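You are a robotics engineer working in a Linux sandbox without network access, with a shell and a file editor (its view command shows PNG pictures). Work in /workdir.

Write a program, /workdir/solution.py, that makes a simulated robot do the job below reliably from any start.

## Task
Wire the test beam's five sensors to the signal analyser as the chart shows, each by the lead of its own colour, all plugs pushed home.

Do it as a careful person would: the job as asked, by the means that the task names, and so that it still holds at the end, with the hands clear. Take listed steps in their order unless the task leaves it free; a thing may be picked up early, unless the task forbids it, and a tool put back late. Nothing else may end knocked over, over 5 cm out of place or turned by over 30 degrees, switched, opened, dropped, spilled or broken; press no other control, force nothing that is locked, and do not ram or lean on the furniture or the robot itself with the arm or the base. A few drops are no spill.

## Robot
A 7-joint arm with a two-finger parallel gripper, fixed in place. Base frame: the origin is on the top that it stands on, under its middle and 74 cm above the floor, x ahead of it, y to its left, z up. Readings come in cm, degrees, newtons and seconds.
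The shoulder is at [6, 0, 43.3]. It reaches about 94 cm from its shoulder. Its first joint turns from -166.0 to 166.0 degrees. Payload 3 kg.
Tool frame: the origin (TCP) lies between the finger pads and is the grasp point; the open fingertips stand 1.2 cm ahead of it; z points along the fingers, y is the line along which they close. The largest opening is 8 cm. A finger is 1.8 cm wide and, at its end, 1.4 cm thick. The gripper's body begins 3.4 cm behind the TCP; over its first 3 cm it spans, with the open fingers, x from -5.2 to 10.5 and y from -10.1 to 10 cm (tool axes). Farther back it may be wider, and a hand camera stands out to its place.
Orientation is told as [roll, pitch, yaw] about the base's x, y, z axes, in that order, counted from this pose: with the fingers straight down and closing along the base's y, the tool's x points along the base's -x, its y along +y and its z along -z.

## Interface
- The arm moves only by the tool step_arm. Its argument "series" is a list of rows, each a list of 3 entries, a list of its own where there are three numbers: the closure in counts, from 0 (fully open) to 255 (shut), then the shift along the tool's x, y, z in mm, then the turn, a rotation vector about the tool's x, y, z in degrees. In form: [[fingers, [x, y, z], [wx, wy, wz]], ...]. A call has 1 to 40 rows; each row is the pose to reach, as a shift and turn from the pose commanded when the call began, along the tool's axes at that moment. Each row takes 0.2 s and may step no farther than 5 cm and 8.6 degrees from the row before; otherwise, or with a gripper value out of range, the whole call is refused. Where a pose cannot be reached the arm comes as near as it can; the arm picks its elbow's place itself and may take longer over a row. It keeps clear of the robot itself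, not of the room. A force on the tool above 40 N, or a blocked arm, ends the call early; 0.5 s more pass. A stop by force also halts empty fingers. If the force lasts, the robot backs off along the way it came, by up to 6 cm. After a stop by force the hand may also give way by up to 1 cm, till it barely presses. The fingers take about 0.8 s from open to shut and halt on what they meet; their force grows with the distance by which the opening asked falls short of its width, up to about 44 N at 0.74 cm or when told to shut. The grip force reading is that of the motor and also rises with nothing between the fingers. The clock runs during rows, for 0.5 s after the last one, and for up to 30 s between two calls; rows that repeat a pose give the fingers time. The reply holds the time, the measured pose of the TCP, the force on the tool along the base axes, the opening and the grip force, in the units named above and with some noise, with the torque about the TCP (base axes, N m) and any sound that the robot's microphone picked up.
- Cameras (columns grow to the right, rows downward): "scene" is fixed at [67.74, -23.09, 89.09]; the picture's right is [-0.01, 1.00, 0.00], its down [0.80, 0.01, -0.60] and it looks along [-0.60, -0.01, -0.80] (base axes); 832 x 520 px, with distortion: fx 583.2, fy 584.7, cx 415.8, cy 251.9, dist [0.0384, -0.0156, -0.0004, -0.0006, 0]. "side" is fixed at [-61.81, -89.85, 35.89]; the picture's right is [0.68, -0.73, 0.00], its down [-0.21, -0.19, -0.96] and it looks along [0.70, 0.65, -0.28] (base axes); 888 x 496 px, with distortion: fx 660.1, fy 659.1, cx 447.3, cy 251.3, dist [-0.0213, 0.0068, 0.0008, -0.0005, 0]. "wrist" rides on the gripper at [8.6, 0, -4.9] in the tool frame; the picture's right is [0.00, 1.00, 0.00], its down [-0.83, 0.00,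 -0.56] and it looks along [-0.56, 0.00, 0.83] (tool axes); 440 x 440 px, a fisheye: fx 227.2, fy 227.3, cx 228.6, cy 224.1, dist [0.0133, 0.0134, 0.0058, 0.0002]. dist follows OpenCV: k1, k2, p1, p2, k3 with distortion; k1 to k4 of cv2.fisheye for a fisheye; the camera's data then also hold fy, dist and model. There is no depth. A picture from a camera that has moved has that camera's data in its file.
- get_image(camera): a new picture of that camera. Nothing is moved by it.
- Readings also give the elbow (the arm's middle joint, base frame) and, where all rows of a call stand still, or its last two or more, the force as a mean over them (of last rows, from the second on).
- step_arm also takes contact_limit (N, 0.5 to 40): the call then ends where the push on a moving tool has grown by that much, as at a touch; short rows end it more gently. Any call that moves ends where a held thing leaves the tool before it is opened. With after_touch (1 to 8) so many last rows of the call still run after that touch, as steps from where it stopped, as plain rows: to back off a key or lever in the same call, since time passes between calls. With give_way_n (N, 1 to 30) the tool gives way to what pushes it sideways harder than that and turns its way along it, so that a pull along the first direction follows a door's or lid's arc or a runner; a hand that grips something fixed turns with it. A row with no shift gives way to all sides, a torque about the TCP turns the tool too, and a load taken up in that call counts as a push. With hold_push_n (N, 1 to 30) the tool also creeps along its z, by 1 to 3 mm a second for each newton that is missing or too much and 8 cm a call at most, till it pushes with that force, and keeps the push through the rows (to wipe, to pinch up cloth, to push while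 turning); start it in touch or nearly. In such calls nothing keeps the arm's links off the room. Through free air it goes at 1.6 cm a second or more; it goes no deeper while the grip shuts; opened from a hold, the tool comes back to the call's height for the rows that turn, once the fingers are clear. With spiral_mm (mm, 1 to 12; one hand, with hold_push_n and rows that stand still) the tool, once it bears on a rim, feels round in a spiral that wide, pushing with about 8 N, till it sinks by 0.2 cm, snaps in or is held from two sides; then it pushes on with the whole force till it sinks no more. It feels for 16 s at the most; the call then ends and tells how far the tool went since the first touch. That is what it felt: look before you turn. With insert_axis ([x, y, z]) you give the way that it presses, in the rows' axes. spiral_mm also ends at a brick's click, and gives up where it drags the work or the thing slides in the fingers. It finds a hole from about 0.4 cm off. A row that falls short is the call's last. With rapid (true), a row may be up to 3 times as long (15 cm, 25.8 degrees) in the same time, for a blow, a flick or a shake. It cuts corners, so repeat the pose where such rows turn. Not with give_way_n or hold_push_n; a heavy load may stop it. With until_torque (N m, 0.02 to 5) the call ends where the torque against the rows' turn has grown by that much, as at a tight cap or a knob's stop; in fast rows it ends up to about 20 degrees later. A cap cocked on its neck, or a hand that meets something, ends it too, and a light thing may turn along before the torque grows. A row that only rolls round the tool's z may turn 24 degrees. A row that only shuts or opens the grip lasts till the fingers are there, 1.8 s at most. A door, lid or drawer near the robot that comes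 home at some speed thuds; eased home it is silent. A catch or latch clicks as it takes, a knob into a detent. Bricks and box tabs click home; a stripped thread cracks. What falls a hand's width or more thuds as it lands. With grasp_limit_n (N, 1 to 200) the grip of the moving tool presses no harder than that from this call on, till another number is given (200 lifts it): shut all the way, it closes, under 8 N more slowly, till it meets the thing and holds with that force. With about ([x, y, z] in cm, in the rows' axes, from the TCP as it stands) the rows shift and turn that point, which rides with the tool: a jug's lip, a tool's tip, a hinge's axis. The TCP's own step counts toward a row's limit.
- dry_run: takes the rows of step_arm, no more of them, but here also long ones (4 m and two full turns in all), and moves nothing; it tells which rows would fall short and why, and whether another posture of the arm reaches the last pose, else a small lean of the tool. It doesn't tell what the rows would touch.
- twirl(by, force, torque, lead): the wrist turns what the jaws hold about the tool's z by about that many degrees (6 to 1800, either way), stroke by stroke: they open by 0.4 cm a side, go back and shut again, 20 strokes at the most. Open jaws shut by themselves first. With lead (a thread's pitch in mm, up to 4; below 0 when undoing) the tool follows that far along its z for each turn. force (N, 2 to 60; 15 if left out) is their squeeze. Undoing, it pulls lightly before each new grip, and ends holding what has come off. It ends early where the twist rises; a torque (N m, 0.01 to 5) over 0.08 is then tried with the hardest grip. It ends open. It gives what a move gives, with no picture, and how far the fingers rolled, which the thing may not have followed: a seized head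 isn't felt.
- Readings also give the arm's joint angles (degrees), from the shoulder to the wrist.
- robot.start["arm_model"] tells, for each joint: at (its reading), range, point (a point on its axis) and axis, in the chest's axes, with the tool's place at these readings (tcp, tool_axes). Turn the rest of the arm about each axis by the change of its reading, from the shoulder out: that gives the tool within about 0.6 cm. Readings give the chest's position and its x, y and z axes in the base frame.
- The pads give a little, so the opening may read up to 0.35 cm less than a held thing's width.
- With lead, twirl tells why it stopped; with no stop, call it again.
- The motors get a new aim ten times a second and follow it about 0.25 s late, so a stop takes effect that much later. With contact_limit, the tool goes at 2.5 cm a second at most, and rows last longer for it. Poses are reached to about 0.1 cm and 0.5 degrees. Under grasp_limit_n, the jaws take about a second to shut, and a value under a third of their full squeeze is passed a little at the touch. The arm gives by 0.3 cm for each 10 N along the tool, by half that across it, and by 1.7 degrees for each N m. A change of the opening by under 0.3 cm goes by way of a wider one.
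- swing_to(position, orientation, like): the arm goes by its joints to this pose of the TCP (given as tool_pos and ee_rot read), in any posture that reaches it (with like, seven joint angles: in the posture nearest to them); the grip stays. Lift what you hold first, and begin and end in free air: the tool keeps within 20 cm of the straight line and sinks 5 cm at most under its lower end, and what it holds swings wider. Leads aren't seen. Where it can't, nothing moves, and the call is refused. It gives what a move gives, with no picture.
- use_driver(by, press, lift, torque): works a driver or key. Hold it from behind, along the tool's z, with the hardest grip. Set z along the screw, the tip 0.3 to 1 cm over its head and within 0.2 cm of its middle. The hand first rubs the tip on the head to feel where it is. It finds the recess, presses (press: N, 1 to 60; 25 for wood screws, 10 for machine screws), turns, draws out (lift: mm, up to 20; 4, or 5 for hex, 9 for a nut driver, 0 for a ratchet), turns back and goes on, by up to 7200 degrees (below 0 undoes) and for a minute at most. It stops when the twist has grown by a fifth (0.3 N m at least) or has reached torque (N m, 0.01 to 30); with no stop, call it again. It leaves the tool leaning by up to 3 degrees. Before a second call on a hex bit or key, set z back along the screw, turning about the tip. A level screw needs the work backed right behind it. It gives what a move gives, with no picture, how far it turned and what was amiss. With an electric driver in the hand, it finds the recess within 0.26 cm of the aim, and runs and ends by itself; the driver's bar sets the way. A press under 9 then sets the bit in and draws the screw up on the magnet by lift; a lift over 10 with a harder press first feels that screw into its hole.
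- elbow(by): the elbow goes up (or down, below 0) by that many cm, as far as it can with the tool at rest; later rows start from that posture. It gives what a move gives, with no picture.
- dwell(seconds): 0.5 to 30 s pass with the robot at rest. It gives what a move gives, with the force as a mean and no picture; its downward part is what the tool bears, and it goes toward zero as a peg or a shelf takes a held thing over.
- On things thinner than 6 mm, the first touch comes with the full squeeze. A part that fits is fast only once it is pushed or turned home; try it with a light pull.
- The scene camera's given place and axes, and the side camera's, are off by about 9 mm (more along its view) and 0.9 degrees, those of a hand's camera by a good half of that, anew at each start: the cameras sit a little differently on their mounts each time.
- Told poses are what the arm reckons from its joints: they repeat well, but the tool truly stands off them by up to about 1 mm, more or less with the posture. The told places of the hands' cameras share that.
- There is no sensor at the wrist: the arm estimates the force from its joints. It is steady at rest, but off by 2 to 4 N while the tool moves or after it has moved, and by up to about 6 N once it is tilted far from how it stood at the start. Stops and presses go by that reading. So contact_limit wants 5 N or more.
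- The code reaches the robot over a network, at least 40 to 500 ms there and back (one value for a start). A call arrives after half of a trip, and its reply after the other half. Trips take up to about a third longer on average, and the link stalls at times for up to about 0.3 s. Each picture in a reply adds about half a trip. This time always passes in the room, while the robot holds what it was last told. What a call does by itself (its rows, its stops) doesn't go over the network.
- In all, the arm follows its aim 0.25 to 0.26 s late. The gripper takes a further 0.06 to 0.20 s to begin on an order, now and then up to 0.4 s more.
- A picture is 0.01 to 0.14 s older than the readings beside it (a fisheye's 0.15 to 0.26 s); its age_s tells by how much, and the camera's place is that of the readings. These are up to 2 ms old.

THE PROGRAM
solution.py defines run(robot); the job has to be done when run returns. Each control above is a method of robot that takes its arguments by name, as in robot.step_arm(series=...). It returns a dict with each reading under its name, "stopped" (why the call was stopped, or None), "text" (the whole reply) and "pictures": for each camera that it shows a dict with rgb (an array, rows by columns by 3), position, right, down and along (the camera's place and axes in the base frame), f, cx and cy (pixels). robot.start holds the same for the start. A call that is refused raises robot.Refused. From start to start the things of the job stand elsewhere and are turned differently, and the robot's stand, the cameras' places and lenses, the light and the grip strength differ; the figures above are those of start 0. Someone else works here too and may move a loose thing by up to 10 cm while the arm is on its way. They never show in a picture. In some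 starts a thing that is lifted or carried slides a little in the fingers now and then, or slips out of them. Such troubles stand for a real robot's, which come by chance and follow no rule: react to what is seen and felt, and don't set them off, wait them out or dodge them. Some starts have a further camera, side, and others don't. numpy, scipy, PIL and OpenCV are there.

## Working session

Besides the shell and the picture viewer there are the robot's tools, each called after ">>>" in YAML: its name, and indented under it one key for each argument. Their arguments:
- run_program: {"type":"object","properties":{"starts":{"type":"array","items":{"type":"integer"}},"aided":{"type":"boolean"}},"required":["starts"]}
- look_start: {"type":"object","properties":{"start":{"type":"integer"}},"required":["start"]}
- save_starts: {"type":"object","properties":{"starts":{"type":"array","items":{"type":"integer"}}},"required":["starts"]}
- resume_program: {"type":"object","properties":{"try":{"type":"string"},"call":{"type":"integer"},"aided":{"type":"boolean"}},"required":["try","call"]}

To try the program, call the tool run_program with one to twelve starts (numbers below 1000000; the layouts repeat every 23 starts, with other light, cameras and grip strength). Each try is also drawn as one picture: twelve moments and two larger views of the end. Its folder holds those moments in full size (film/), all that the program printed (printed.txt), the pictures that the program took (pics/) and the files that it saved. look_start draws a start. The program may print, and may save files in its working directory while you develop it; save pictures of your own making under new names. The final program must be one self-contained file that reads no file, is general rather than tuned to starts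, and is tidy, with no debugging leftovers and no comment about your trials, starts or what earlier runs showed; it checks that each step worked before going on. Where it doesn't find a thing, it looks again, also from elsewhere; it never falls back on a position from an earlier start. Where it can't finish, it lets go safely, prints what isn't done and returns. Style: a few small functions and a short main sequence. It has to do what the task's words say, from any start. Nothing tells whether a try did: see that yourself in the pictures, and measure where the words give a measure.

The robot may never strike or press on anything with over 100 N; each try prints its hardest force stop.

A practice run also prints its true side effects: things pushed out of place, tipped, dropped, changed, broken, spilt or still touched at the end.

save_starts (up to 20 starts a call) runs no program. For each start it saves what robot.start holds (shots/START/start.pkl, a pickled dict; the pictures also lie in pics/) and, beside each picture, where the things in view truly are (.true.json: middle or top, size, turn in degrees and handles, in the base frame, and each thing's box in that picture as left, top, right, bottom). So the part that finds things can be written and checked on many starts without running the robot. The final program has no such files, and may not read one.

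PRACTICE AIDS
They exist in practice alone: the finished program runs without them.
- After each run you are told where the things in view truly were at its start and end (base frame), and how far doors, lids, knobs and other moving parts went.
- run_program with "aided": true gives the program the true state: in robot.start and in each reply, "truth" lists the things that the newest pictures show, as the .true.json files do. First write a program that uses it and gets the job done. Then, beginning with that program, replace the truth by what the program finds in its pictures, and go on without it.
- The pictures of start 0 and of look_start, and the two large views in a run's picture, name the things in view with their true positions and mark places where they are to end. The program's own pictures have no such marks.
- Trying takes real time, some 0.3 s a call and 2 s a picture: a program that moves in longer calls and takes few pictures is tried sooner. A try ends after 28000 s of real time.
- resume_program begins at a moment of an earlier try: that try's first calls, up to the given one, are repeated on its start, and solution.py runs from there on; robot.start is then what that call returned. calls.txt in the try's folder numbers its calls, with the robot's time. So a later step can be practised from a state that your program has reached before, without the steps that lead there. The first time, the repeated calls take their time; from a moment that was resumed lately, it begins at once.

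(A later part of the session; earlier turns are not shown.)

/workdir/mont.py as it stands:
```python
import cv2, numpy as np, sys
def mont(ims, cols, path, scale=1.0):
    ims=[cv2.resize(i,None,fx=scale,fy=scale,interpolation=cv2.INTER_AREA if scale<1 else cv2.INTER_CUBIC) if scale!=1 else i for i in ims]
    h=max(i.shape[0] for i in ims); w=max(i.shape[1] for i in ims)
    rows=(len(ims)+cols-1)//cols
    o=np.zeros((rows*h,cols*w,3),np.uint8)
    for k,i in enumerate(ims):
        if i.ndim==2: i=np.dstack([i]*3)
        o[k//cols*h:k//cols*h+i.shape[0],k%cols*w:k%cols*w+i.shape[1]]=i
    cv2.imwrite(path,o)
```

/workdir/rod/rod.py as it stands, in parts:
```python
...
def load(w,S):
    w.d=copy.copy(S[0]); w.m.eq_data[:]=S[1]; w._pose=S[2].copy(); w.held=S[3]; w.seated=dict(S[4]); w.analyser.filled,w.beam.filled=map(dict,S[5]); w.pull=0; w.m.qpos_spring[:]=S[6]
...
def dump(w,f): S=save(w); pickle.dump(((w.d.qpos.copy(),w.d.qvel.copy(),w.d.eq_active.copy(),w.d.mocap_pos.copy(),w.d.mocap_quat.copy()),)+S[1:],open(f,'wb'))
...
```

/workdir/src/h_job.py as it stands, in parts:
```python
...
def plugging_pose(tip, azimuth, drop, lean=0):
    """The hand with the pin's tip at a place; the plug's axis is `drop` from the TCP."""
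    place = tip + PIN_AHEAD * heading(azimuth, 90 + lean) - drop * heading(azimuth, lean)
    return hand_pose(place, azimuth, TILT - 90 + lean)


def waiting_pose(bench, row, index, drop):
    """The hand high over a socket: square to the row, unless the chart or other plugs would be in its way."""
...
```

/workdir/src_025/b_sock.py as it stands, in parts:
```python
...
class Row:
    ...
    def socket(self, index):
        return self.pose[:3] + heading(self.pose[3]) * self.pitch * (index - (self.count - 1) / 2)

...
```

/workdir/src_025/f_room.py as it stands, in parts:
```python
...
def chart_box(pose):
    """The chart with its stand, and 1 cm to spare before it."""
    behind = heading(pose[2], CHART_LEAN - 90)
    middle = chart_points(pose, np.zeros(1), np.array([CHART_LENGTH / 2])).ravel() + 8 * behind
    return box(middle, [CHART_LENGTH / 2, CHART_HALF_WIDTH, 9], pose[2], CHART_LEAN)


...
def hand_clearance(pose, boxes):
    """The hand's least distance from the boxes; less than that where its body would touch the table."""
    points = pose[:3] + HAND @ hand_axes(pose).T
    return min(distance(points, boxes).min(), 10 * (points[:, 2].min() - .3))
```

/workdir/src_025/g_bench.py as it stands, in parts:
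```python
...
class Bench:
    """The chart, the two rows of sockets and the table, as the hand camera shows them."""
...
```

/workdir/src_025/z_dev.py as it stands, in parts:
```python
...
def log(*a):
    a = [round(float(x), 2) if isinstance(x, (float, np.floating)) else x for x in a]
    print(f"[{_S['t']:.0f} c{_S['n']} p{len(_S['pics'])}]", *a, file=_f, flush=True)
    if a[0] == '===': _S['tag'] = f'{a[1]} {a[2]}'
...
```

```bash
cd /workdir && cat src/c_plug.py; cat sm.sh res.py v11.py v10.py v5.py; cat exp/e6.py
```

```text
# ---------------------------------------------------------------- colours and plugs

# log(red / green) and log(blue / green), less those of the table top
TINTS = {'red': (1.2, 0.), 'yellow': (.3, -.6), 'green': (-.5, -.4), 'blue': (-.25, .65), 'white': (.17, .11)}
PLUG_RADIUS = .7
# A plug along its axis, from its middle towards the pin: (from, to, radius)
CABLE, RELIEF, BODY, BARREL, PIN = (-4., -2.3, .2), (-2.3, -1.5, .35), (-1.5, 0., .7), (0., 1.3, .6), (1.3, 2.3, .2)


def tint(rgb):
    logs = np.log(np.asarray(rgb, np.float32) + 6)
    return logs[..., [0, 2]] - logs[..., [1]]


def likeness(tints, colour):
    """How much of this colour, from 0 to 1, is in pixels with these tints."""
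    size, full = np.linalg.norm(tints, axis=-1) + 1e-6, np.linalg.norm(TINTS[colour])
    along = tints @ unit(TINTS[colour])
    if colour == 'white':
        return (ramp(along, .02, .15) * ramp(size, .55, .35)).astype(np.float32)
    return (ramp(along, .1 * full, .85 * full) * ramp(along / size, .8, .92)).astype(np.float32)


def cover(s, t, parts):
    """The blurred outline of these parts of a plug, s along its axis and t across."""
    inside = np.max([np.minimum(np.minimum(s - a, b - s), r - abs(t)) for a, b, r in parts], axis=0)
    length = np.minimum(s - parts[0][0], parts[-1][1] - s)
    width = np.max([np.where((s >= a) & (s <= b), r - abs(t), -1) for a, b, r in parts], axis=0)
    return ramp(np.maximum(inside, np.minimum(length, width)), -.15, .15)


def agreement(samples, pattern):
    """The correlation of each row of samples with the pattern; faint ones count less."""
    samples, pattern = samples - samples.mean(-1, keepdims=True), unit(pattern - pattern.mean())
    return samples @ pattern / np.sqrt((samples ** 2 + .01).sum(-1))


class PlugFinder:
    """Matches a plug's outline, lying level at the height z, with one colour of one view."""

    def __init__(self, view, colour, table_tint, z=PLUG_RADIUS):
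        tints = tint(blur(view.rgb, .5)) - table_tint
        self.view, self.colour, self.z = view, colour, z
        own, grey = likeness(tints, colour), likeness(tints, 'white')
        if colour == 'white':
            red = np.ascontiguousarray(view.rgb[..., 0])
            brighter = np.log((blur(red, .5) + 6) / (cv2.medianBlur(red.astype(np.uint8), 61) + 6.))
            own = own * ramp(brighter, .15, .45).astype(np.float32)
        self.maps = np.dstack([own, grey])

    def around(self, poses, s, t):
        """The lead's colour and the metal's at places s along and t across each of the poses (x, y, azimuth)."""
        a = np.radians(poses[:, 2:])
        x, y = poses[:, :1] + s * np.cos(a) - t * np.sin(a), poses[:, 1:2] + s * np.sin(a) + t * np.cos(a)
        return np.moveaxis(self.view.sample(np.dstack([x, y, 0 * x + self.z]), self.maps), 2, 0)

    def outline(self, poses, step=.1, side=0):
        """How well a plug's outline fits at each of the poses; what lies beside it on one side can be left out."""
        s, t = grid(np.arange(-3.2, 2.7, step), np.arange(-1.2, 1.21, step)).reshape(-1, 2).T
        s, t = s[side * t < .65], t[side * t < .65]
        own, grey = self.around(poses, s, t)
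        plastic, metal = [CABLE, RELIEF, BODY], [BARREL, PIN]
        if self.colour == 'white':
            return (agreement(own, cover(s, t, plastic) + .4 * cover(s, t, metal))
                    + agreement(grey, cover(s, t, plastic + metal))) / 2
        return .75 * agreement(own, cover(s, t, plastic)) + .25 * agreement(grey, cover(s, t, metal))

    def runs_on(self, pose, end):
        """Whether a cable goes on from the plug's front (end 1) or its back (end -1), from 0 to 1."""
        ring = np.radians(np.arange(-110, 111, 5))
        return min(self.around(pose, end * (2.3 + reach * np.cos(ring)), reach * np.sin(ring))[0].max()
                   for reach in (.9, 1.3, 1.7))

    def score(self, pose):
        """The outline's fit; less for a body that is not filled, for a cable at the pin or for none at the back."""
        pose = pose[None]
        fit = max(self.outline(pose, side=side)[0] - .05 * abs(side) for side in (-1, 0, 1))
        body = self.around(pose, *grid(np.arange(-1.3, -.1, .2), [-.45, .45]).reshape(-1, 2).T)[0].mean()
        backwards = ramp(self.runs_on(pose, 1), .1, .4) + ramp(self.runs_on(pose, -1), .3, .05)
        return fit - .3 * ramp(body, .6, .2) - .1 * backwards

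    def near(self, place, reach):
        """The best pose near a place, and its score."""
        steps = np.arange(-reach, reach + .1, .4)
        poses = grid(place[0] + steps, place[1] + steps, np.arange(0, 360, 15)).reshape(-1, 3)
        rough = poses[self.outline(poses, .3).argmax()]
        turned = rough + np.r_[-heading(rough[2])[:2], 180]
        fits = [climb(self.outline, start, [.4, .4, 12], 4)[0] for start in (rough, turned)]
        return max(((pose, self.score(pose)) for pose in fits), key=lambda fit: fit[1])

    def cable(self, plug, length):
        """Poses 1 cm apart along the cable that runs out of a plug."""
        path = [np.r_[plug[:2] + RELIEF[0] * heading(plug[2])[:2], plug[2]]]
        for _ in range(length):
            azimuths = path[-1][2] + np.arange(-24, 25, 3)
            backwards = -np.array([heading(azimuth) for azimuth in azimuths])
            probes = np.r_[path[-1][:2], .3] + backwards[:, None] * np.arange(.5, 2.1, .25)[:, None]
            best = np.argmax(self.view.sample(probes, self.maps)[..., 0].mean(1) - abs(azimuths - path[-1][2]) / 500)
            path.append(np.r_[path[-1][:2] + backwards[best, :2], azimuths[best]])
        return path

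    def everywhere(self, middle, half):
        """The poses of the plugs in a rectangle with their scores, the likeliest first."""
        points = level_grid(np.r_[middle, self.z], half, .2)
        own = self.view.sample(points, self.maps)[..., 0]
        blobs = blur(own, 2) - blur(own, 7)
        spots = sorted(peaks(blobs, 9, .25), key=lambda index: -blobs[index])[:14]
        found = []
        for pose, score in sorted((self.near(points[index], 1.2) for index in spots), key=lambda fit: -fit[1]):
            if score > .55 and all(np.linalg.norm(pose[:2] - other[:2]) > 1.2 for other, _ in found):
                found.append((pose, score))
        return found
for d in "$@"; do echo "== $d"; grep -E "TROUBLE|NOTE|spiral|===|CRASH|pushed.*False" $d/log.txt | sed 's/ c[0-9]* p/ p/; s/  */ /g; s/TROUBLE/!/; s/the [a-z]* plug/plug/; s/step_arm stopped in//' | cut -c1-${W:-70} | awk '{printf "%s | ", $0} END{print ""}' | cut -c1-${N:-2500}; done
# res.py expfile run:call ... -> solution.py for resumed experiments
import sys,re,glob,ast,numpy as np
S={}
for a in sys.argv[2:]:
    r,n,*v=a.split(':'); n=int(n); L=open(f'runs/{r}/log.txt').read().split('\n')
    base=r
    while not any('survey' in x for x in L): base=open(f'runs/{base}/base').read().strip(); L=open(f'runs/{base}/log.txt').read().split('\n')
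    l=[x for x in L if 'survey' in x][0]; vals=[[float(y) for y in x.split()] for x in re.findall(r'\[([-\d\. ]+)\]',l)]
    m=[x for x in open(f'runs/{r}/moves.txt') if int(x.split()[0])<=n][-1]; pos=ast.literal_eval(re.findall(r'\[[^\]]*\]',m)[0])
    S[tuple(pos)]=(vals,v)
code='\nSTATES = '+repr(S)+'''
def resumed(robot, channels, sensors, closure):
    key = min(STATES, key=lambda k: np.linalg.norm(np.subtract(k, robot.start['tool_pos'])))
    (mount, ana, beam, chart), variant = STATES[key]
    b = Bench(Arm(robot)); b.arm.mount[:] = mount; b.analyser.pose, b.beam.pose, b.chart = map(np.array, (ana, beam, chart))
    b.channels = {'red': 1, 'yellow': 2, 'green': 0, 'blue': 5, 'white': 3}; b.sensors = {'red': 0, 'yellow': 1, 'green': 2, 'blue': 3, 'white': 4}
    for row, idx in ((b.analyser, channels), (b.beam, sensors)):
        for i in idx: row.filled[i] = shifted(plugging_pose(np.zeros(3), 0, -.85), -1.08 * UP), -.85
    b.arm.closure = closure; b.held = SLANTED[0], 0
    return b, variant
'''
open('solution.py','w').write(''.join(open(f).read() for f in sorted(glob.glob('src/[a-y]_*.py')))+code+open(sys.argv[1]).read()+open('src/z_dev.py').read().replace('LIMIT = 1050','LIMIT = 1200'))
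ast.parse(open('solution.py').read()); print(S)
# middle of wrist pictures: v11.py run:k,k ...
import pickle,cv2,sys
from mont import mont
I=[]
for a in sys.argv[1:]:
    r,ks=a.split(':'); L=pickle.load(open('runs/'+r+'/log.pkl','rb'))
    for k in ks.split(','):
        if int(k)>=len(L): continue
        i=cv2.resize(L[int(k)]['rgb'][170:370,90:370,::-1][::-1,::-1],None,fx=1.8,fy=1.8,interpolation=cv2.INTER_CUBIC); cv2.putText(i,k,(5,20),0,.6,(0,255,255),2); I.append(i)
mont(I,3,'v/b.png')
# close zoom on the beam's end: v10.py z run:k,k
import pickle,sys,cv2,numpy as np
from mont import mont
from base import project
I=[]; z=float(sys.argv[1])
for a in sys.argv[2:]:
    r,ks=a.split(':'); L=pickle.load(open('runs/'+r+'/log.pkl','rb'))
    for k in ks.split(','):
        p=L[int(k)]
        x,y=np.meshgrid(np.arange(6,34,.075),np.arange(-44,20,.075),indexing='ij'); P=np.dstack([x,y,0*x+z])
        i=cv2.remap(p['rgb'][...,::-1],project(p,P).astype(np.float32),None,cv2.INTER_CUBIC); cv2.putText(i,r+' '+p['tag']+str(np.round(p['position'])),(5,20),0,.6,(0,255,255),2); I.append(i)
mont(I,2,'v/b.png')
# scene pictures chosen by tag substrings:  v5.py zmax run:first:last ...
import pickle,sys,cv2,numpy as np,itertools
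from mont import mont
def crop(p,lo=(-10,-55,0),hi=(38,18,float(sys.argv[1]))):
    P=np.array(list(itertools.product(*zip(lo,hi))),float); A=np.column_stack([p['right'],p['down'],p['along']]); l=(P-p['position'])@A
    uv=l[:,:2]/l[:,2:]*p['f']+[p['cx'],p['cy']]; a=np.maximum(uv.min(0),0).astype(int); b=uv.max(0).astype(int)
    i=p['rgb'][a[1]:b[1],a[0]:b[0],::-1]; k=min(500/i.shape[1],400/i.shape[0]); i=cv2.resize(i,None,fx=k,fy=k,interpolation=cv2.INTER_AREA)
    cv2.putText(i,p['tag'],(5,20),0,.6,(0,255,255),2); return i
I=[]
for a in sys.argv[2:]:
    r,ks=a.split(':'); L=pickle.load(open('runs/'+r+'/log.pkl','rb'))
    for k in ks.split(','):
        if '-' in k: lo,hi=map(int,k.split('-')); I+=[crop(p) for p in L[lo:hi+1] if p['cam']=='scene']
        else:
            p=L[int(k)]
            if p['cam']=='scene': I.append(crop(p))
            else: i=cv2.resize(p['rgb'][...,::-1],(400,400)); cv2.putText(i,p['tag'],(5,20),0,.6,(0,255,255),2); I.append(i)
mont(I,3,'v/b.png')
def run(robot):
    b, v = resumed(robot, [0, 1, 2, 3], [0, 1, 2], 255); arm = b.arm
    attempt(b, plug_in, b.beam, 4, -.85); arm.look(); attempt(b, free_hand, 'white'); snap(b, 'after'); attempt(b, Bench.inspect)
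```

```bash
cd /workdir && python v11.py 025_start47:71,72,73,74,76,78 025_start49:43,44,45,47,55,56 025_start61:54,55,56,57,59,61; grep -n "stuck\|pushed\|socket\|===" runs/025_start49/log.txt | tail -50 | cut -c1-150
```

```text
107:[597 c243 p41] socket [ 21.73 -34.78   5.27] [-0.02  0.05  0.  ] 1.3
108:[606 c246 p41] pushed [ 0.   -0.05 -1.13] [0.2, -0.5, -0.4] True
110:[613 c250 p42] === blue 0
119:[659 c270 p45] socket [22.58 -1.27  5.7 ] [-0.02 -0.05  0.  ] 1.3
120:[668 c273 p45] pushed [ 0.07 -0.11 -0.87] [3.8, 0.9, -1.4] False
121:[668 c273 p45] stuck (0, 0, 1.2) False
122:[680 c279 p46] pushed [ 0.16 -0.06 -0.96] [4.3, 1.1, 0.5] False
123:[680 c279 p46] stuck (2.5, 0, 1) False
124:[694 c285 p47] pushed [ 0.03 -0.09 -1.58] [2.1, 1.7, 14.7] False
125:[694 c285 p47] stuck (-2, 0, 1) False
126:[710 c291 p48] pushed [-0.03 -0.08 -1.65] [0.1, 0.6, 14.5] False
127:[710 c291 p48] stuck (2.2, 0, 1) False
128:[725 c297 p49] pushed [ 0.05 -0.06 -1.6 ] [1.7, 1.7, 15.5] False
129:[725 c297 p49] stuck (0, 2, 1) False
130:[740 c303 p50] pushed [ 0.03 -0.05 -1.63] [1.2, 0.8, 10.1] False
131:[740 c303 p50] stuck (-2.2, 0, 1) False
133:[756 c310 p51] pushed [-0.   -0.07 -1.66] [2.0, 0.2, 11.5] False
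134:[756 c310 p51] stuck (0, -2, 1) False
135:[760 c313 p52] TROUBLE plug_next_end a plug did not go into its socket
137:[782 c321 p53] === blue 1
146:[827 c342 p56] socket [22.58 -1.27  5.7 ] None 1.3
147:[835 c345 p56] pushed [ 0.06 -0.1  -0.74] [3.2, 0.8, 2.6] False
148:[835 c345 p56] stuck (0, 0, 1.2) False
149:[847 c351 p57] pushed [ 0.07 -0.07 -0.84] [4.3, 2.3, -1.5] False
150:[847 c351 p57] stuck (2.5, 0, 1) False
151:[860 c357 p58] pushed [ 0.03 -0.05 -0.69] [1.6, 1.7, 4.8] False
152:[860 c357 p58] stuck (-2, 0, 1) False
153:[874 c363 p59] pushed [ 0.03 -0.04 -0.77] [1.1, 0.7, 2.0] False
154:[874 c363 p59] stuck (2.2, 0, 1) False
155:[888 c369 p60] pushed [ 0.   -0.1  -0.78] [1.8, 0.9, 3.4] False
156:[888 c369 p60] stuck (0, 2, 1) False
157:[903 c375 p61] pushed [ 0.02 -0.07 -0.8 ] [3.5, 2.3, 1.7] False
158:[903 c375 p61] stuck (-2.2, 0, 1) False
159:[917 c381 p62] pushed [ 0.   -0.08 -0.81] [1.8, 0.8, -1.7] False
160:[917 c381 p62] stuck (0, -2, 1) False
161:[921 c384 p63] TROUBLE plug_next_end a plug did not go into its socket
163:[941 c391 p64] === blue 2
172:[987 c412 p67] socket [22.58 -1.27  5.7 ] None 1.31
173:[996 c415 p67] pushed [-0.03 -0.09 -1.07] [-0.6, 2.0, -1.2] False
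174:[996 c415 p67] stuck (0, 0, 1.2) False
175:[1009 c421 p68] pushed [ 0.01 -0.07 -1.13] [0.9, 2.4, -2.7] False
176:[1009 c421 p68] stuck (2.5, 0, 1) False
177:[1022 c427 p69] pushed [ 0.03 -0.07 -1.08] [2.5, 1.4, -0.2] False
178:[1022 c427 p69] stuck (-2, 0, 1) False
179:[1037 c433 p70] pushed [ 0.05 -0.08 -1.13] [0.8, -2.1, -0.4] False
180:[1037 c433 p70] stuck (2.2, 0, 1) False
181:[1052 c439 p71] pushed [-0.02 -0.07 -1.07] [1.9, 1.4, 0.3] False
182:[1052 c439 p71] stuck (0, 2, 1) False
197:    plug_in(bench, *socket, drop)
200:    log('stuck', way[0], snapped); arm.look()
```

View /workdir/v/b.png

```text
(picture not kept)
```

```bash
cd /workdir && cat > v13.py <<'E'
# last scene snaps: v13.py run ...
import pickle,sys,cv2,numpy as np,itertools
from mont import mont
def crop(p,lo=(8,-42,0),hi=(36,18,10)):
    P=np.array(list(itertools.product(*zip(lo,hi))),float); A=np.column_stack([p['right'],p['down'],p['along']]); l=(P-p['position'])@A
    uv=l[:,:2]/l[:,2:]*p['f']+[p['cx'],p['cy']]; a=np.maximum(uv.min(0),0).astype(int); b=uv.max(0).astype(int)
    i=p['rgb'][a[1]:b[1],a[0]:b[0],::-1]; k=min(760/i.shape[1],480/i.shape[0]); i=cv2.resize(i,None,fx=k,fy=k,interpolation=cv2.INTER_CUBIC)
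    cv2.putText(i,r+' '+p['tag'],(5,20),0,.6,(0,255,255),2); return i
I=[]
for a in sys.argv[1:]:
    r,t=a.split(':'); L=pickle.load(open('runs/'+r+'/log.pkl','rb'))
    S=[p for p in L if p['cam']=='scene' and t in p['tag']]
    I.append(crop(S[-1]))
mont(I,2,'v/b.png')
E
python v13.py 025_start47:white 025_start49:white 025_start61:white 025_start55:end 025_start57:end 025_start63:end
```

```text
(no output)
```

View /workdir/v/b.png

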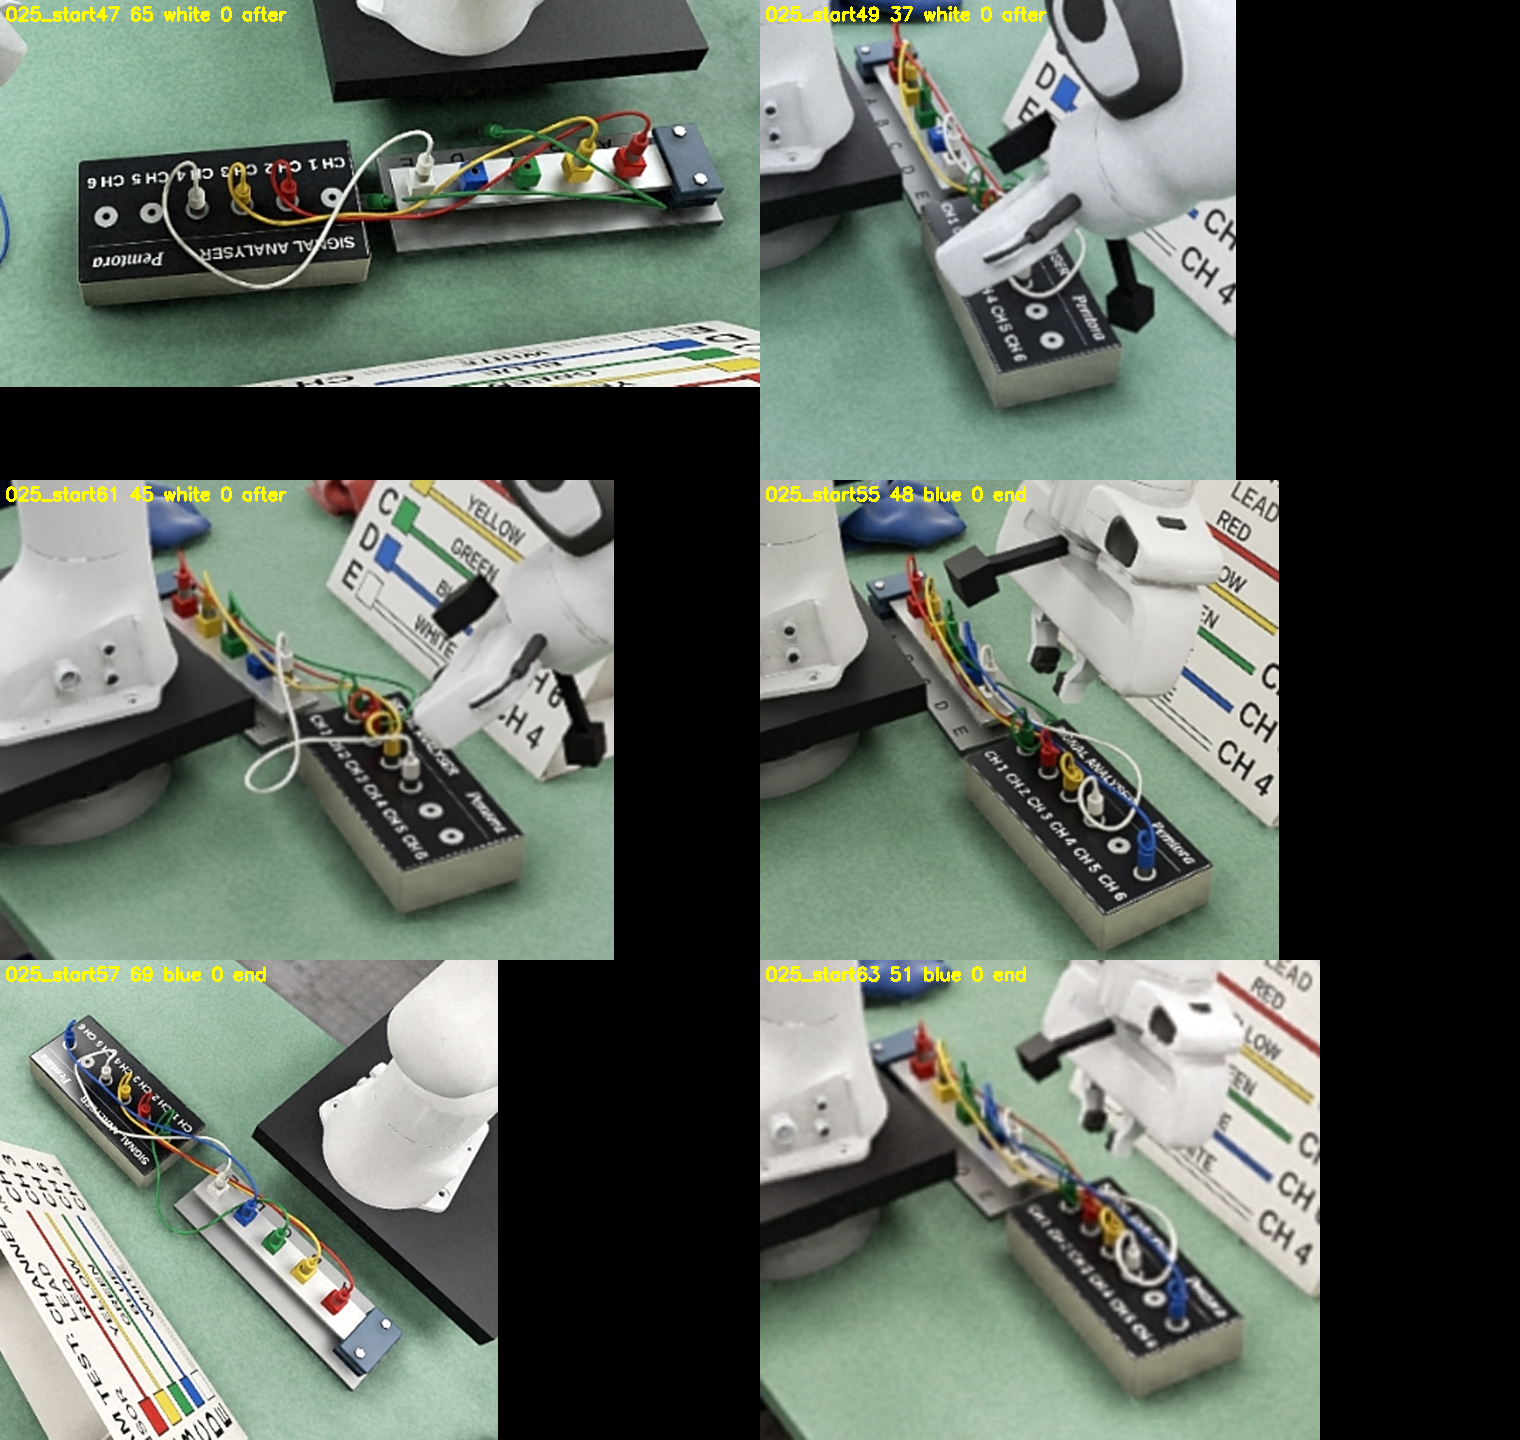

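```bash
cd /workdir && for s in 47 49 61 55 57 63 51 67; do echo -n "$s: "; grep -E "socket \[2[123]\.[0-9]* +-?[0-9]*\.[0-9]* +5\.[5-9]" runs/025_start$s/log.txt | awk '{printf "%s y%s  ", $3, $6}'; echo; done; cat base.py | head -40
```

```text
47: p46] y13.01  p54] y8.21  p65] y-6.19  p73] y-1.39  
49: p13] y3.53  p21] y13.13  p29] y8.33  p37] y-6.07  p45] y-1.27  p56] y-1.27  p67] y-1.27  
61: p15] y3.42  p23] y13.02  p31] y8.22  p42] y-6.18  p56] y-1.38  
55: p13] y-1.47  p21] y8.13  p29] y3.33  p45] y-6.27  
57: p13] y-1.55  p21] y8.05  p29] y3.25  p66] y-6.35  
63: p13] y-1.49  p21] y8.11  p29] y3.31  p48] y-6.29  
51: p13] y3.56  p21] y13.13  p29] y8.34  p37] y-6.02  p45] y-1.23  
67: p13] y3.44  p21] y13.04  p29] y8.24  p37] y-6.16  p45] y-1.36  
import numpy as np, cv2, pickle, time
from scipy.spatial.transform import Rotation as Rot
DOWN=np.diag([-1.,1.,-1.])
UP=np.array([0,0,1.])
def unit(v):
    v=np.asarray(v,float); return v/np.linalg.norm(v,axis=-1,keepdims=True)
def rot(v): return cv2.Rodrigues(np.asarray(v,float))[0]
def rotvec(R): return Rot.from_matrix(R).as_rotvec()
def pose_of(r):
    return np.array(r['tool_pos'],float), Rot.from_euler('xyz',r['ee_rot'],degrees=True).as_matrix()@DOWN
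def euler_of(R): return Rot.from_matrix(R@DOWN).as_euler('xyz',degrees=True)
def frame(az,tilt):
    """tool x heads to azimuth az (deg); tilt>0 raises the camera side (fingers point towards az)."""
    a,t=np.radians([az,tilt]); h=np.array([np.cos(a),np.sin(a),0])
    z=np.sin(t)*h-np.cos(t)*UP; x=np.cos(t)*h+np.sin(t)*UP
    return np.column_stack([x,np.cross(z,x),z])
class Kin:
    def __init__(s,start):
        m=start['arm_model']; c=np.array(start['chest position'])
        s.at=np.radians(m['at']); s.lim=np.radians(m['range']); s.pt=np.array(m['point'])+c; s.ax=unit(m['axis'])
        s.tcp=np.array(m['tcp'])+c; s.R=np.array(m['tool_axes']).T
    def fk(s,q):
        R=np.eye(3); t=np.zeros(3); P=[];A=[]
        for i in range(7):
            P.append(R@s.pt[i]+t); A.append(R@s.ax[i])
            Ri=rot(s.ax[i]*(q[i]-s.at[i]))
            t=t+R@(s.pt[i]-Ri@s.pt[i]); R=R@Ri
        return R@s.tcp+t,R@s.R,np.array(P),np.array(A)
    def ik(s,p,R,q,n=100):
        q=np.array(q,float)
        for _ in range(n):
            p0,R0,P,A=s.fk(q)
            e=np.r_[p-p0,30*rotvec(R@R0.T)]
            if np.linalg.norm(e)<.02: return q,True
            J=np.vstack([np.cross(A,p0-P).T,30*A.T])
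            free=np.ones(7)
            for _ in range(3):
                Jf=J*free
                dq=Jf.T@np.linalg.solve(Jf@Jf.T+1*np.eye(6),e)
                hit=((q<=s.lim[:,0])&(dq<0))|((q>=s.lim[:,1])&(dq>0))
```

```bash
cd /workdir && python v10.py 5.8 025_start49:36,44 025_start61:41,55 025_start51:36,44 025_start67:36,44
```

```text
(no output)
```

View /workdir/v/b.png

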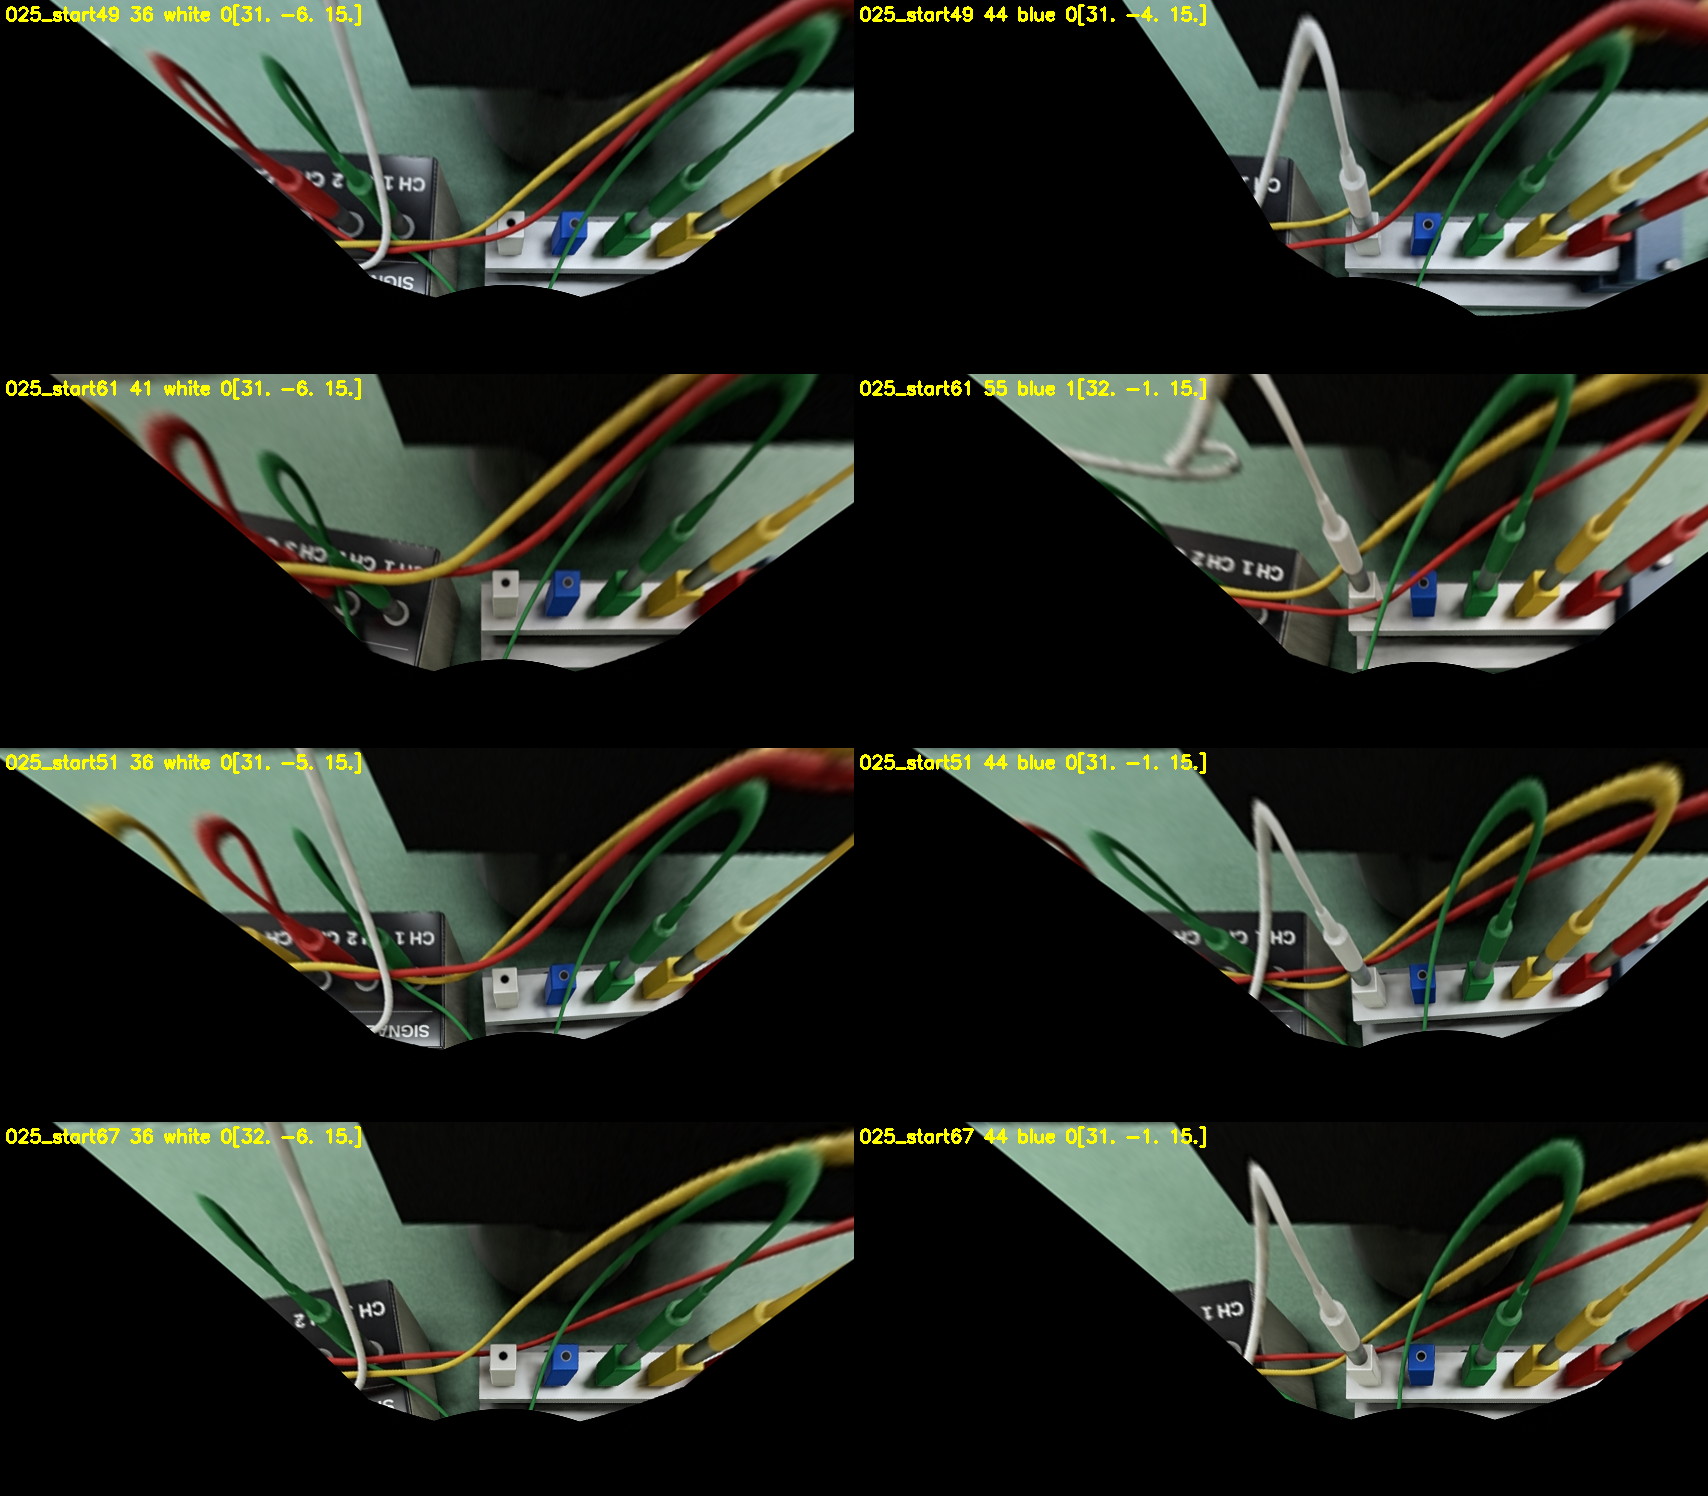

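```bash
cd /workdir && cat src/d_chart.py | head -30; cat src/b_sock.py; cat > k7.py <<'E'
import re,glob,numpy as np
exec(''.join(open(f).read() for f in sorted(glob.glob('src/[a-y]_*.py'))))
def log(*a): pass
seen={}
for f in sorted(glob.glob('runs/*/log.txt')):
    s=int(re.search(r'start(\d+)',f)[1]); L=[x for x in open(f) if 'survey [' in x]
    if not L: continue
    v=[np.array([float(y) for y in x.split()]) for x in re.findall(r'\[([-\d\. ]+)\]',L[0])]
    if len(v)>=4 and len(v[3])>=3: seen[s%23]=v
import pickle; pickle.dump(seen,open('lay.pkl','wb'))
for k in sorted(seen):
    m,a,b,c=seen[k][:4]
    B=Bench(None); B.analyser.pose,B.beam.pose,B.chart=a,b,c
    for i in range(4): B.analyser.filled[i]=0
    for i in range(3): B.beam.filled[i]=0
    az=waiting_pose(B,B.beam,4,-.85)[3]; out=[]
    for lean in (12,0,-10):
        ok=[e for e in np.arange(0,8,.25) if hand_clearance(plugging_pose(B.beam.socket(4)+[e,-2,-.9],az,-.85,lean),[chart_box(c)])>0]
        out.append(max(ok) if ok else None)
    print(k,a.round(1),b.round(1),c.round(0),round(az-b[3]-90),out,(B.analyser.socket(0)-B.beam.socket(4)).round(1)[:2])
E
python k7.py
```

```text
# ---------------------------------------------------------------- the chart

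CHART_LEAN = 60
CHART_HALF_WIDTH, CHART_LENGTH = 21., 30.4
CHART_ROWS = 21. - 4.5 * np.arange(5)
# The pen strokes of the digits 1 to 6, as x, y, x, y, ...
DIGITS = ([1, 3, 5, 0, 5, 13, 1, 13, 9, 13],
          [1, 3, 2, 1, 5, 0, 8, 1, 8, 5, 2, 10, 1, 13, 9, 13],
          [1, 2, 3, 0, 7, 0, 8, 3, 7, 6, 4, 6, 7, 6, 9, 9, 7, 13, 3, 13, 1, 11],
          [7, 13, 7, 0, 6, 0, 0, 10, 9, 10],
          [8, 0, 2, 0, 1, 6, 4, 5, 7, 5, 9, 9, 7, 13, 3, 13, 1, 11],
          [8, 2, 6, 0, 4, 0, 2, 2, 1, 6, 1, 9, 2, 12, 5, 13, 8, 12, 9, 9, 8, 6, 5, 5, 1, 7])


def chart_points(poses, u, v):
    """Points of the sheet, u to the right and v up, for poses (x, y, way one faces to read it) of its foot."""
    x, y, a = (np.atleast_2d(poses)[:, [k]] for k in range(3))
    a, back, z = np.radians(a), v * np.cos(np.radians(CHART_LEAN)), v * np.sin(np.radians(CHART_LEAN))
    return np.dstack([x + back * np.cos(a) + u * np.sin(a), y + back * np.sin(a) - u * np.cos(a), z + 0 * x])


def find_chart(view):
    """The pose of the chart and how well it fits: a pale sheet with coloured lines, on the table."""
    u, v = grid(np.arange(-23, 23.1, 2), np.arange(-2.2, 23, .75)).reshape(-1, 2).T
    row = np.abs(v[:, None] - CHART_ROWS[:4])
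    line = (np.abs(v[:, None] + .7 - CHART_ROWS[:4]).min(1) < .5) & (u > -12) & (u < 10)
    square = (row.min(1) < 1.6) & (u > -16) & (u < -12)
    pattern = 1. * ((abs(u) < CHART_HALF_WIDTH + .1) & (v > 0) & ~line & ~square)


# ---------------------------------------------------------------- sockets

# A socket looks rounder than this only while it is empty
EMPTY = .78


def round_marks(view, middle, half, radius):
    """Centres and roundness of the rings and discs on a level surface round `middle`."""
    step = radius / 10
    points = level_grid(middle, np.add(half, radius), step)
    gx, gy = np.gradient(blur(view.sample(points), .7), axis=(0, 1))
    xx, xy, yy = ((a * b).sum(2) for a, b in ((gx, gx), (gx, gy), (gy, gy)))
    damping = 1 / np.sqrt(xx + yy + 9)
    xx, xy, yy = xx * damping, xy * damping, yy * damping
    u, v = np.mgrid[-10:11, -10:11]
    disc, twice = (np.hypot(u, v) <= 10) * 1., 2 * np.arctan2(v, u)
    radial = correlate(xx - yy, disc * np.cos(twice)) + correlate(2 * xy, disc * np.sin(twice))
    lopsided = np.hypot(correlate(xx - yy, disc), correlate(2 * xy, disc))
    score = (radial - .5 * lopsided) / correlate(xx + yy + .5, disc)
    marks = []
    for i, j in peaks(score[10:-10, 10:-10], 15, .65):
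        window = np.s_[i:i + 21, j:j + 21]
        tensor = np.stack([xx[window], xy[window], xy[window], yy[window]], -1).reshape(-1, 2, 2)
        shift = meeting_point(tensor, np.column_stack([u.ravel(), v.ravel()]))
        marks.append((points[i + 10, j + 10] + step * np.r_[shift, 0], score[i + 10, j + 10]))
    return marks


def meeting_point(tensor, pixels):
    """Where the gradients of a round mark point; those of stray edges are given no weight."""
    strength = np.trace(tensor, axis1=1, axis2=2) + 1e-9
    across = strength[:, None, None] * np.eye(2) - tensor
    centre = np.zeros(2)
    for _ in range(5):
        arm = pixels - centre
        miss = np.einsum('ni,nij,nj->n', arm, across, arm) / strength
        weighted = across * (np.exp(-miss / 6) * (np.linalg.norm(arm, axis=1) < 9.5))[:, None, None]
        centre = np.linalg.solve(weighted.sum(0) + 1e-6 * np.eye(2), np.einsum('nij,nj->i', weighted, pixels))
    return centre


class Row:
    """A row of sockets; they count from the left as seen from the robot."""

    def __init__(self, count, pitch, top, mark_radius):
        self.count, self.pitch, self.top, self.mark_radius = count, pitch, top, mark_radius
        self.pose = None
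        self.filled = {}

    def socket(self, index):
        return self.pose[:3] + heading(self.pose[3]) * self.pitch * (index - (self.count - 1) / 2)

    def free(self):
        return [index for index in range(self.count) if index not in self.filled]

    def find(self, view, tolerance):
        """The pose at which the view shows the whole pattern of the empty sockets, or None."""
        slots = np.array(self.free())
        if len(slots) < 2:
            return None
        height = self.top if self.pose is None else self.pose[2]
        marks = round_marks(view, np.r_[view.place[:2], height], 34, self.mark_radius)
        share = (slots - slots[0]) / np.ptp(slots)
        places = np.array([place for place, _ in marks])
        best, pose = EMPTY, None
        for first, last in combinations(sorted(places, key=lambda p: -p[1]), 2):
            if abs(np.linalg.norm(last - first) / np.ptp(slots) / self.pitch - 1) < tolerance:
                gaps = np.linalg.norm((first + np.outer(share, last - first))[:, None] - places, axis=2)
                scores = [marks[gap.argmin()][1] * (gap.min() < .3) for gap in gaps]
                score = np.mean(scores) if len(slots) > 4 else min(scores)
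                if score > best:
                    middle = first + (last - first) * ((self.count - 1) / 2 - slots[0]) / np.ptp(slots)
                    best, pose = score, np.r_[middle, azimuth_of(last - first)]
        return pose

    def follow(self, view):
        """Takes over the row's new pose if the view shows that it was moved, and tells whether it was."""
        in_place = [self.spot(view, index, .5, EMPTY) is not None for index in self.free()]
        pose = self.find(view, .05) if 2 * sum(in_place) < len(in_place) else None
        moved = (pose is not None and .5 < np.linalg.norm(pose[:2] - self.pose[:2]) < 13
                 and abs(wrap(pose[3] - self.pose[3])) < 45)
        if moved:
            log('MOVED', self.pose, pose)
            self.pose = pose
        return moved

    def spot(self, view, index, within, least=.65):
        """Where the view shows this socket to be empty, or None."""
        marks = round_marks(view, self.socket(index), within, self.mark_radius)
        place, score = max(marks, key=lambda mark: mark[1], default=(None, 0))
        return place if score > least else None


def calibrate(mount, rows, sightings):
    """Fits the camera's seat and the rows' poses to (view, row, index, pixel) sightings."""
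    def misses(values):
        mount[:] = values[:6]
        for row, pose in zip(rows, values[6:].reshape(-1, 4)):
            row.pose = pose
        errors = [view.pixels(row.socket(index)) - pixel for view, row, index, pixel in sightings]
        return np.concatenate(errors + [mount / 3, [3 * (row.pose[2] - row.top) for row in rows]])

    fit = least_squares(misses, np.concatenate([mount] + [row.pose for row in rows]), loss='soft_l1', f_scale=.5)
    return np.median(np.abs(misses(fit.x)))
0 [ 23.1 -26.2   5.2 -88.5] [ 22.4   3.5   5.7 -89.9] [ 38.  -7. -11.] 0 [np.float64(6.25), np.float64(4.25), np.float64(0.5)] [  0.4 -10.1]
1 [ 23.3 -24.5   5.3 -90.9] [ 22.5   3.4   5.7 -90. ] [37. -4.  2.] 0 [np.float64(5.25), np.float64(3.5), None] [ 1.  -8.3]
2 [ 22.6 -25.7   5.3 -88.7] [ 22.5   3.3   5.7 -90.1] [ 38. -11.  10.] 0 [np.float64(5.75), np.float64(3.75), None] [-0.1 -9.4]
3 [ 22.2 -24.8   5.3 -92.4] [ 22.6   3.5   5.7 -89.9] [ 37. -15.  12.] 0 [np.float64(3.0), np.float64(1.25), None] [-0.  -8.7]
5 [ 22.3 -23.7   5.3 -89.6] [ 22.    3.6   5.7 -86.1] [37. -3.  1.] 0 [np.float64(5.5), np.float64(3.5), None] [-0.4 -7.7]
7 [  23.   -30.8    5.2 -108.1] [ 22.6  -1.6   5.6 -90. ] [ 38. -12.   1.] 5 [np.float64(6.0), np.float64(4.25), np.float64(0.0)] [  3.5 -10.1]
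9 [ 22.5 -31.    5.3 -85.4] [ 22.5  -1.5   5.7 -89.9] [ 38. -16.   6.] 0 [np.float64(6.0), np.float64(4.0), np.float64(0.0)] [ -0.9 -10. ]
11 [ 23.  -31.    5.3 -90. ] [ 22.5  -1.6   5.7 -90. ] [38. -9. -7.] 0 [np.float64(5.5), np.float64(3.75), None] [ 0.5 -9.8]
12 [ 22.2 -25.2   5.3 -94.1] [ 22.4   3.5   5.7 -90. ] [ 39.  -7. -18.] 0 [np.float64(6.5), np.float64(4.5), np.float64(1.0)] [ 0.5 -9.1]
15 [  22.4  -24.8    5.3 -101.2] [ 22.5   3.4   5.7 -90.1] [39. -7. -6.] 0 [np.float64(6.75), np.float64(5.0), np.float64(0.75)] [ 1.9 -8.8]
17 [ 22.1 -31.1   5.3 -93.2] [ 22.5  -1.5   5.7 -89.9] [ 38. -19.   2.] 0 [np.float64(5.5), np.float64(3.5), None] [  0.2 -10.1]
18 [ 23.  -25.4   5.3 -68.8] [ 22.4   3.3   5.7 -90.1] [37. -6.  3.] 0 [np.float64(5.0), np.float64(3.25), None] [-3.  -9.7]
19 [ 22.2 -25.2   5.3 -92.7] [ 22.5   3.5   5.7 -90. ] [ 37. -12.  -3.] 0 [np.float64(5.5), np.float64(3.5), None] [ 0.2 -9. ]
20 [ 22.7 -26.1   5.2 -81.2] [ 22.5   3.4   5.7 -90. ] [ 38. -10.  14.] 0 [np.float64(5.25), np.float64(3.5), None] [ -1.3 -10.1]
21 [ 23.5 -26.7   5.2 -81. ] [ 22.5   3.4   5.7 -90. ] [37. -6.  2.] 0 [np.float64(5.5), np.float64(3.75), None] [ -0.6 -10.6]
22 [ 23.3 -24.5   5.3 -88.8] [ 22.4   3.4   5.7 -90. ] [ 37. -14.  15.] 0 [np.float64(3.5), np.float64(1.75), None] [ 0.6 -8.4]
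```

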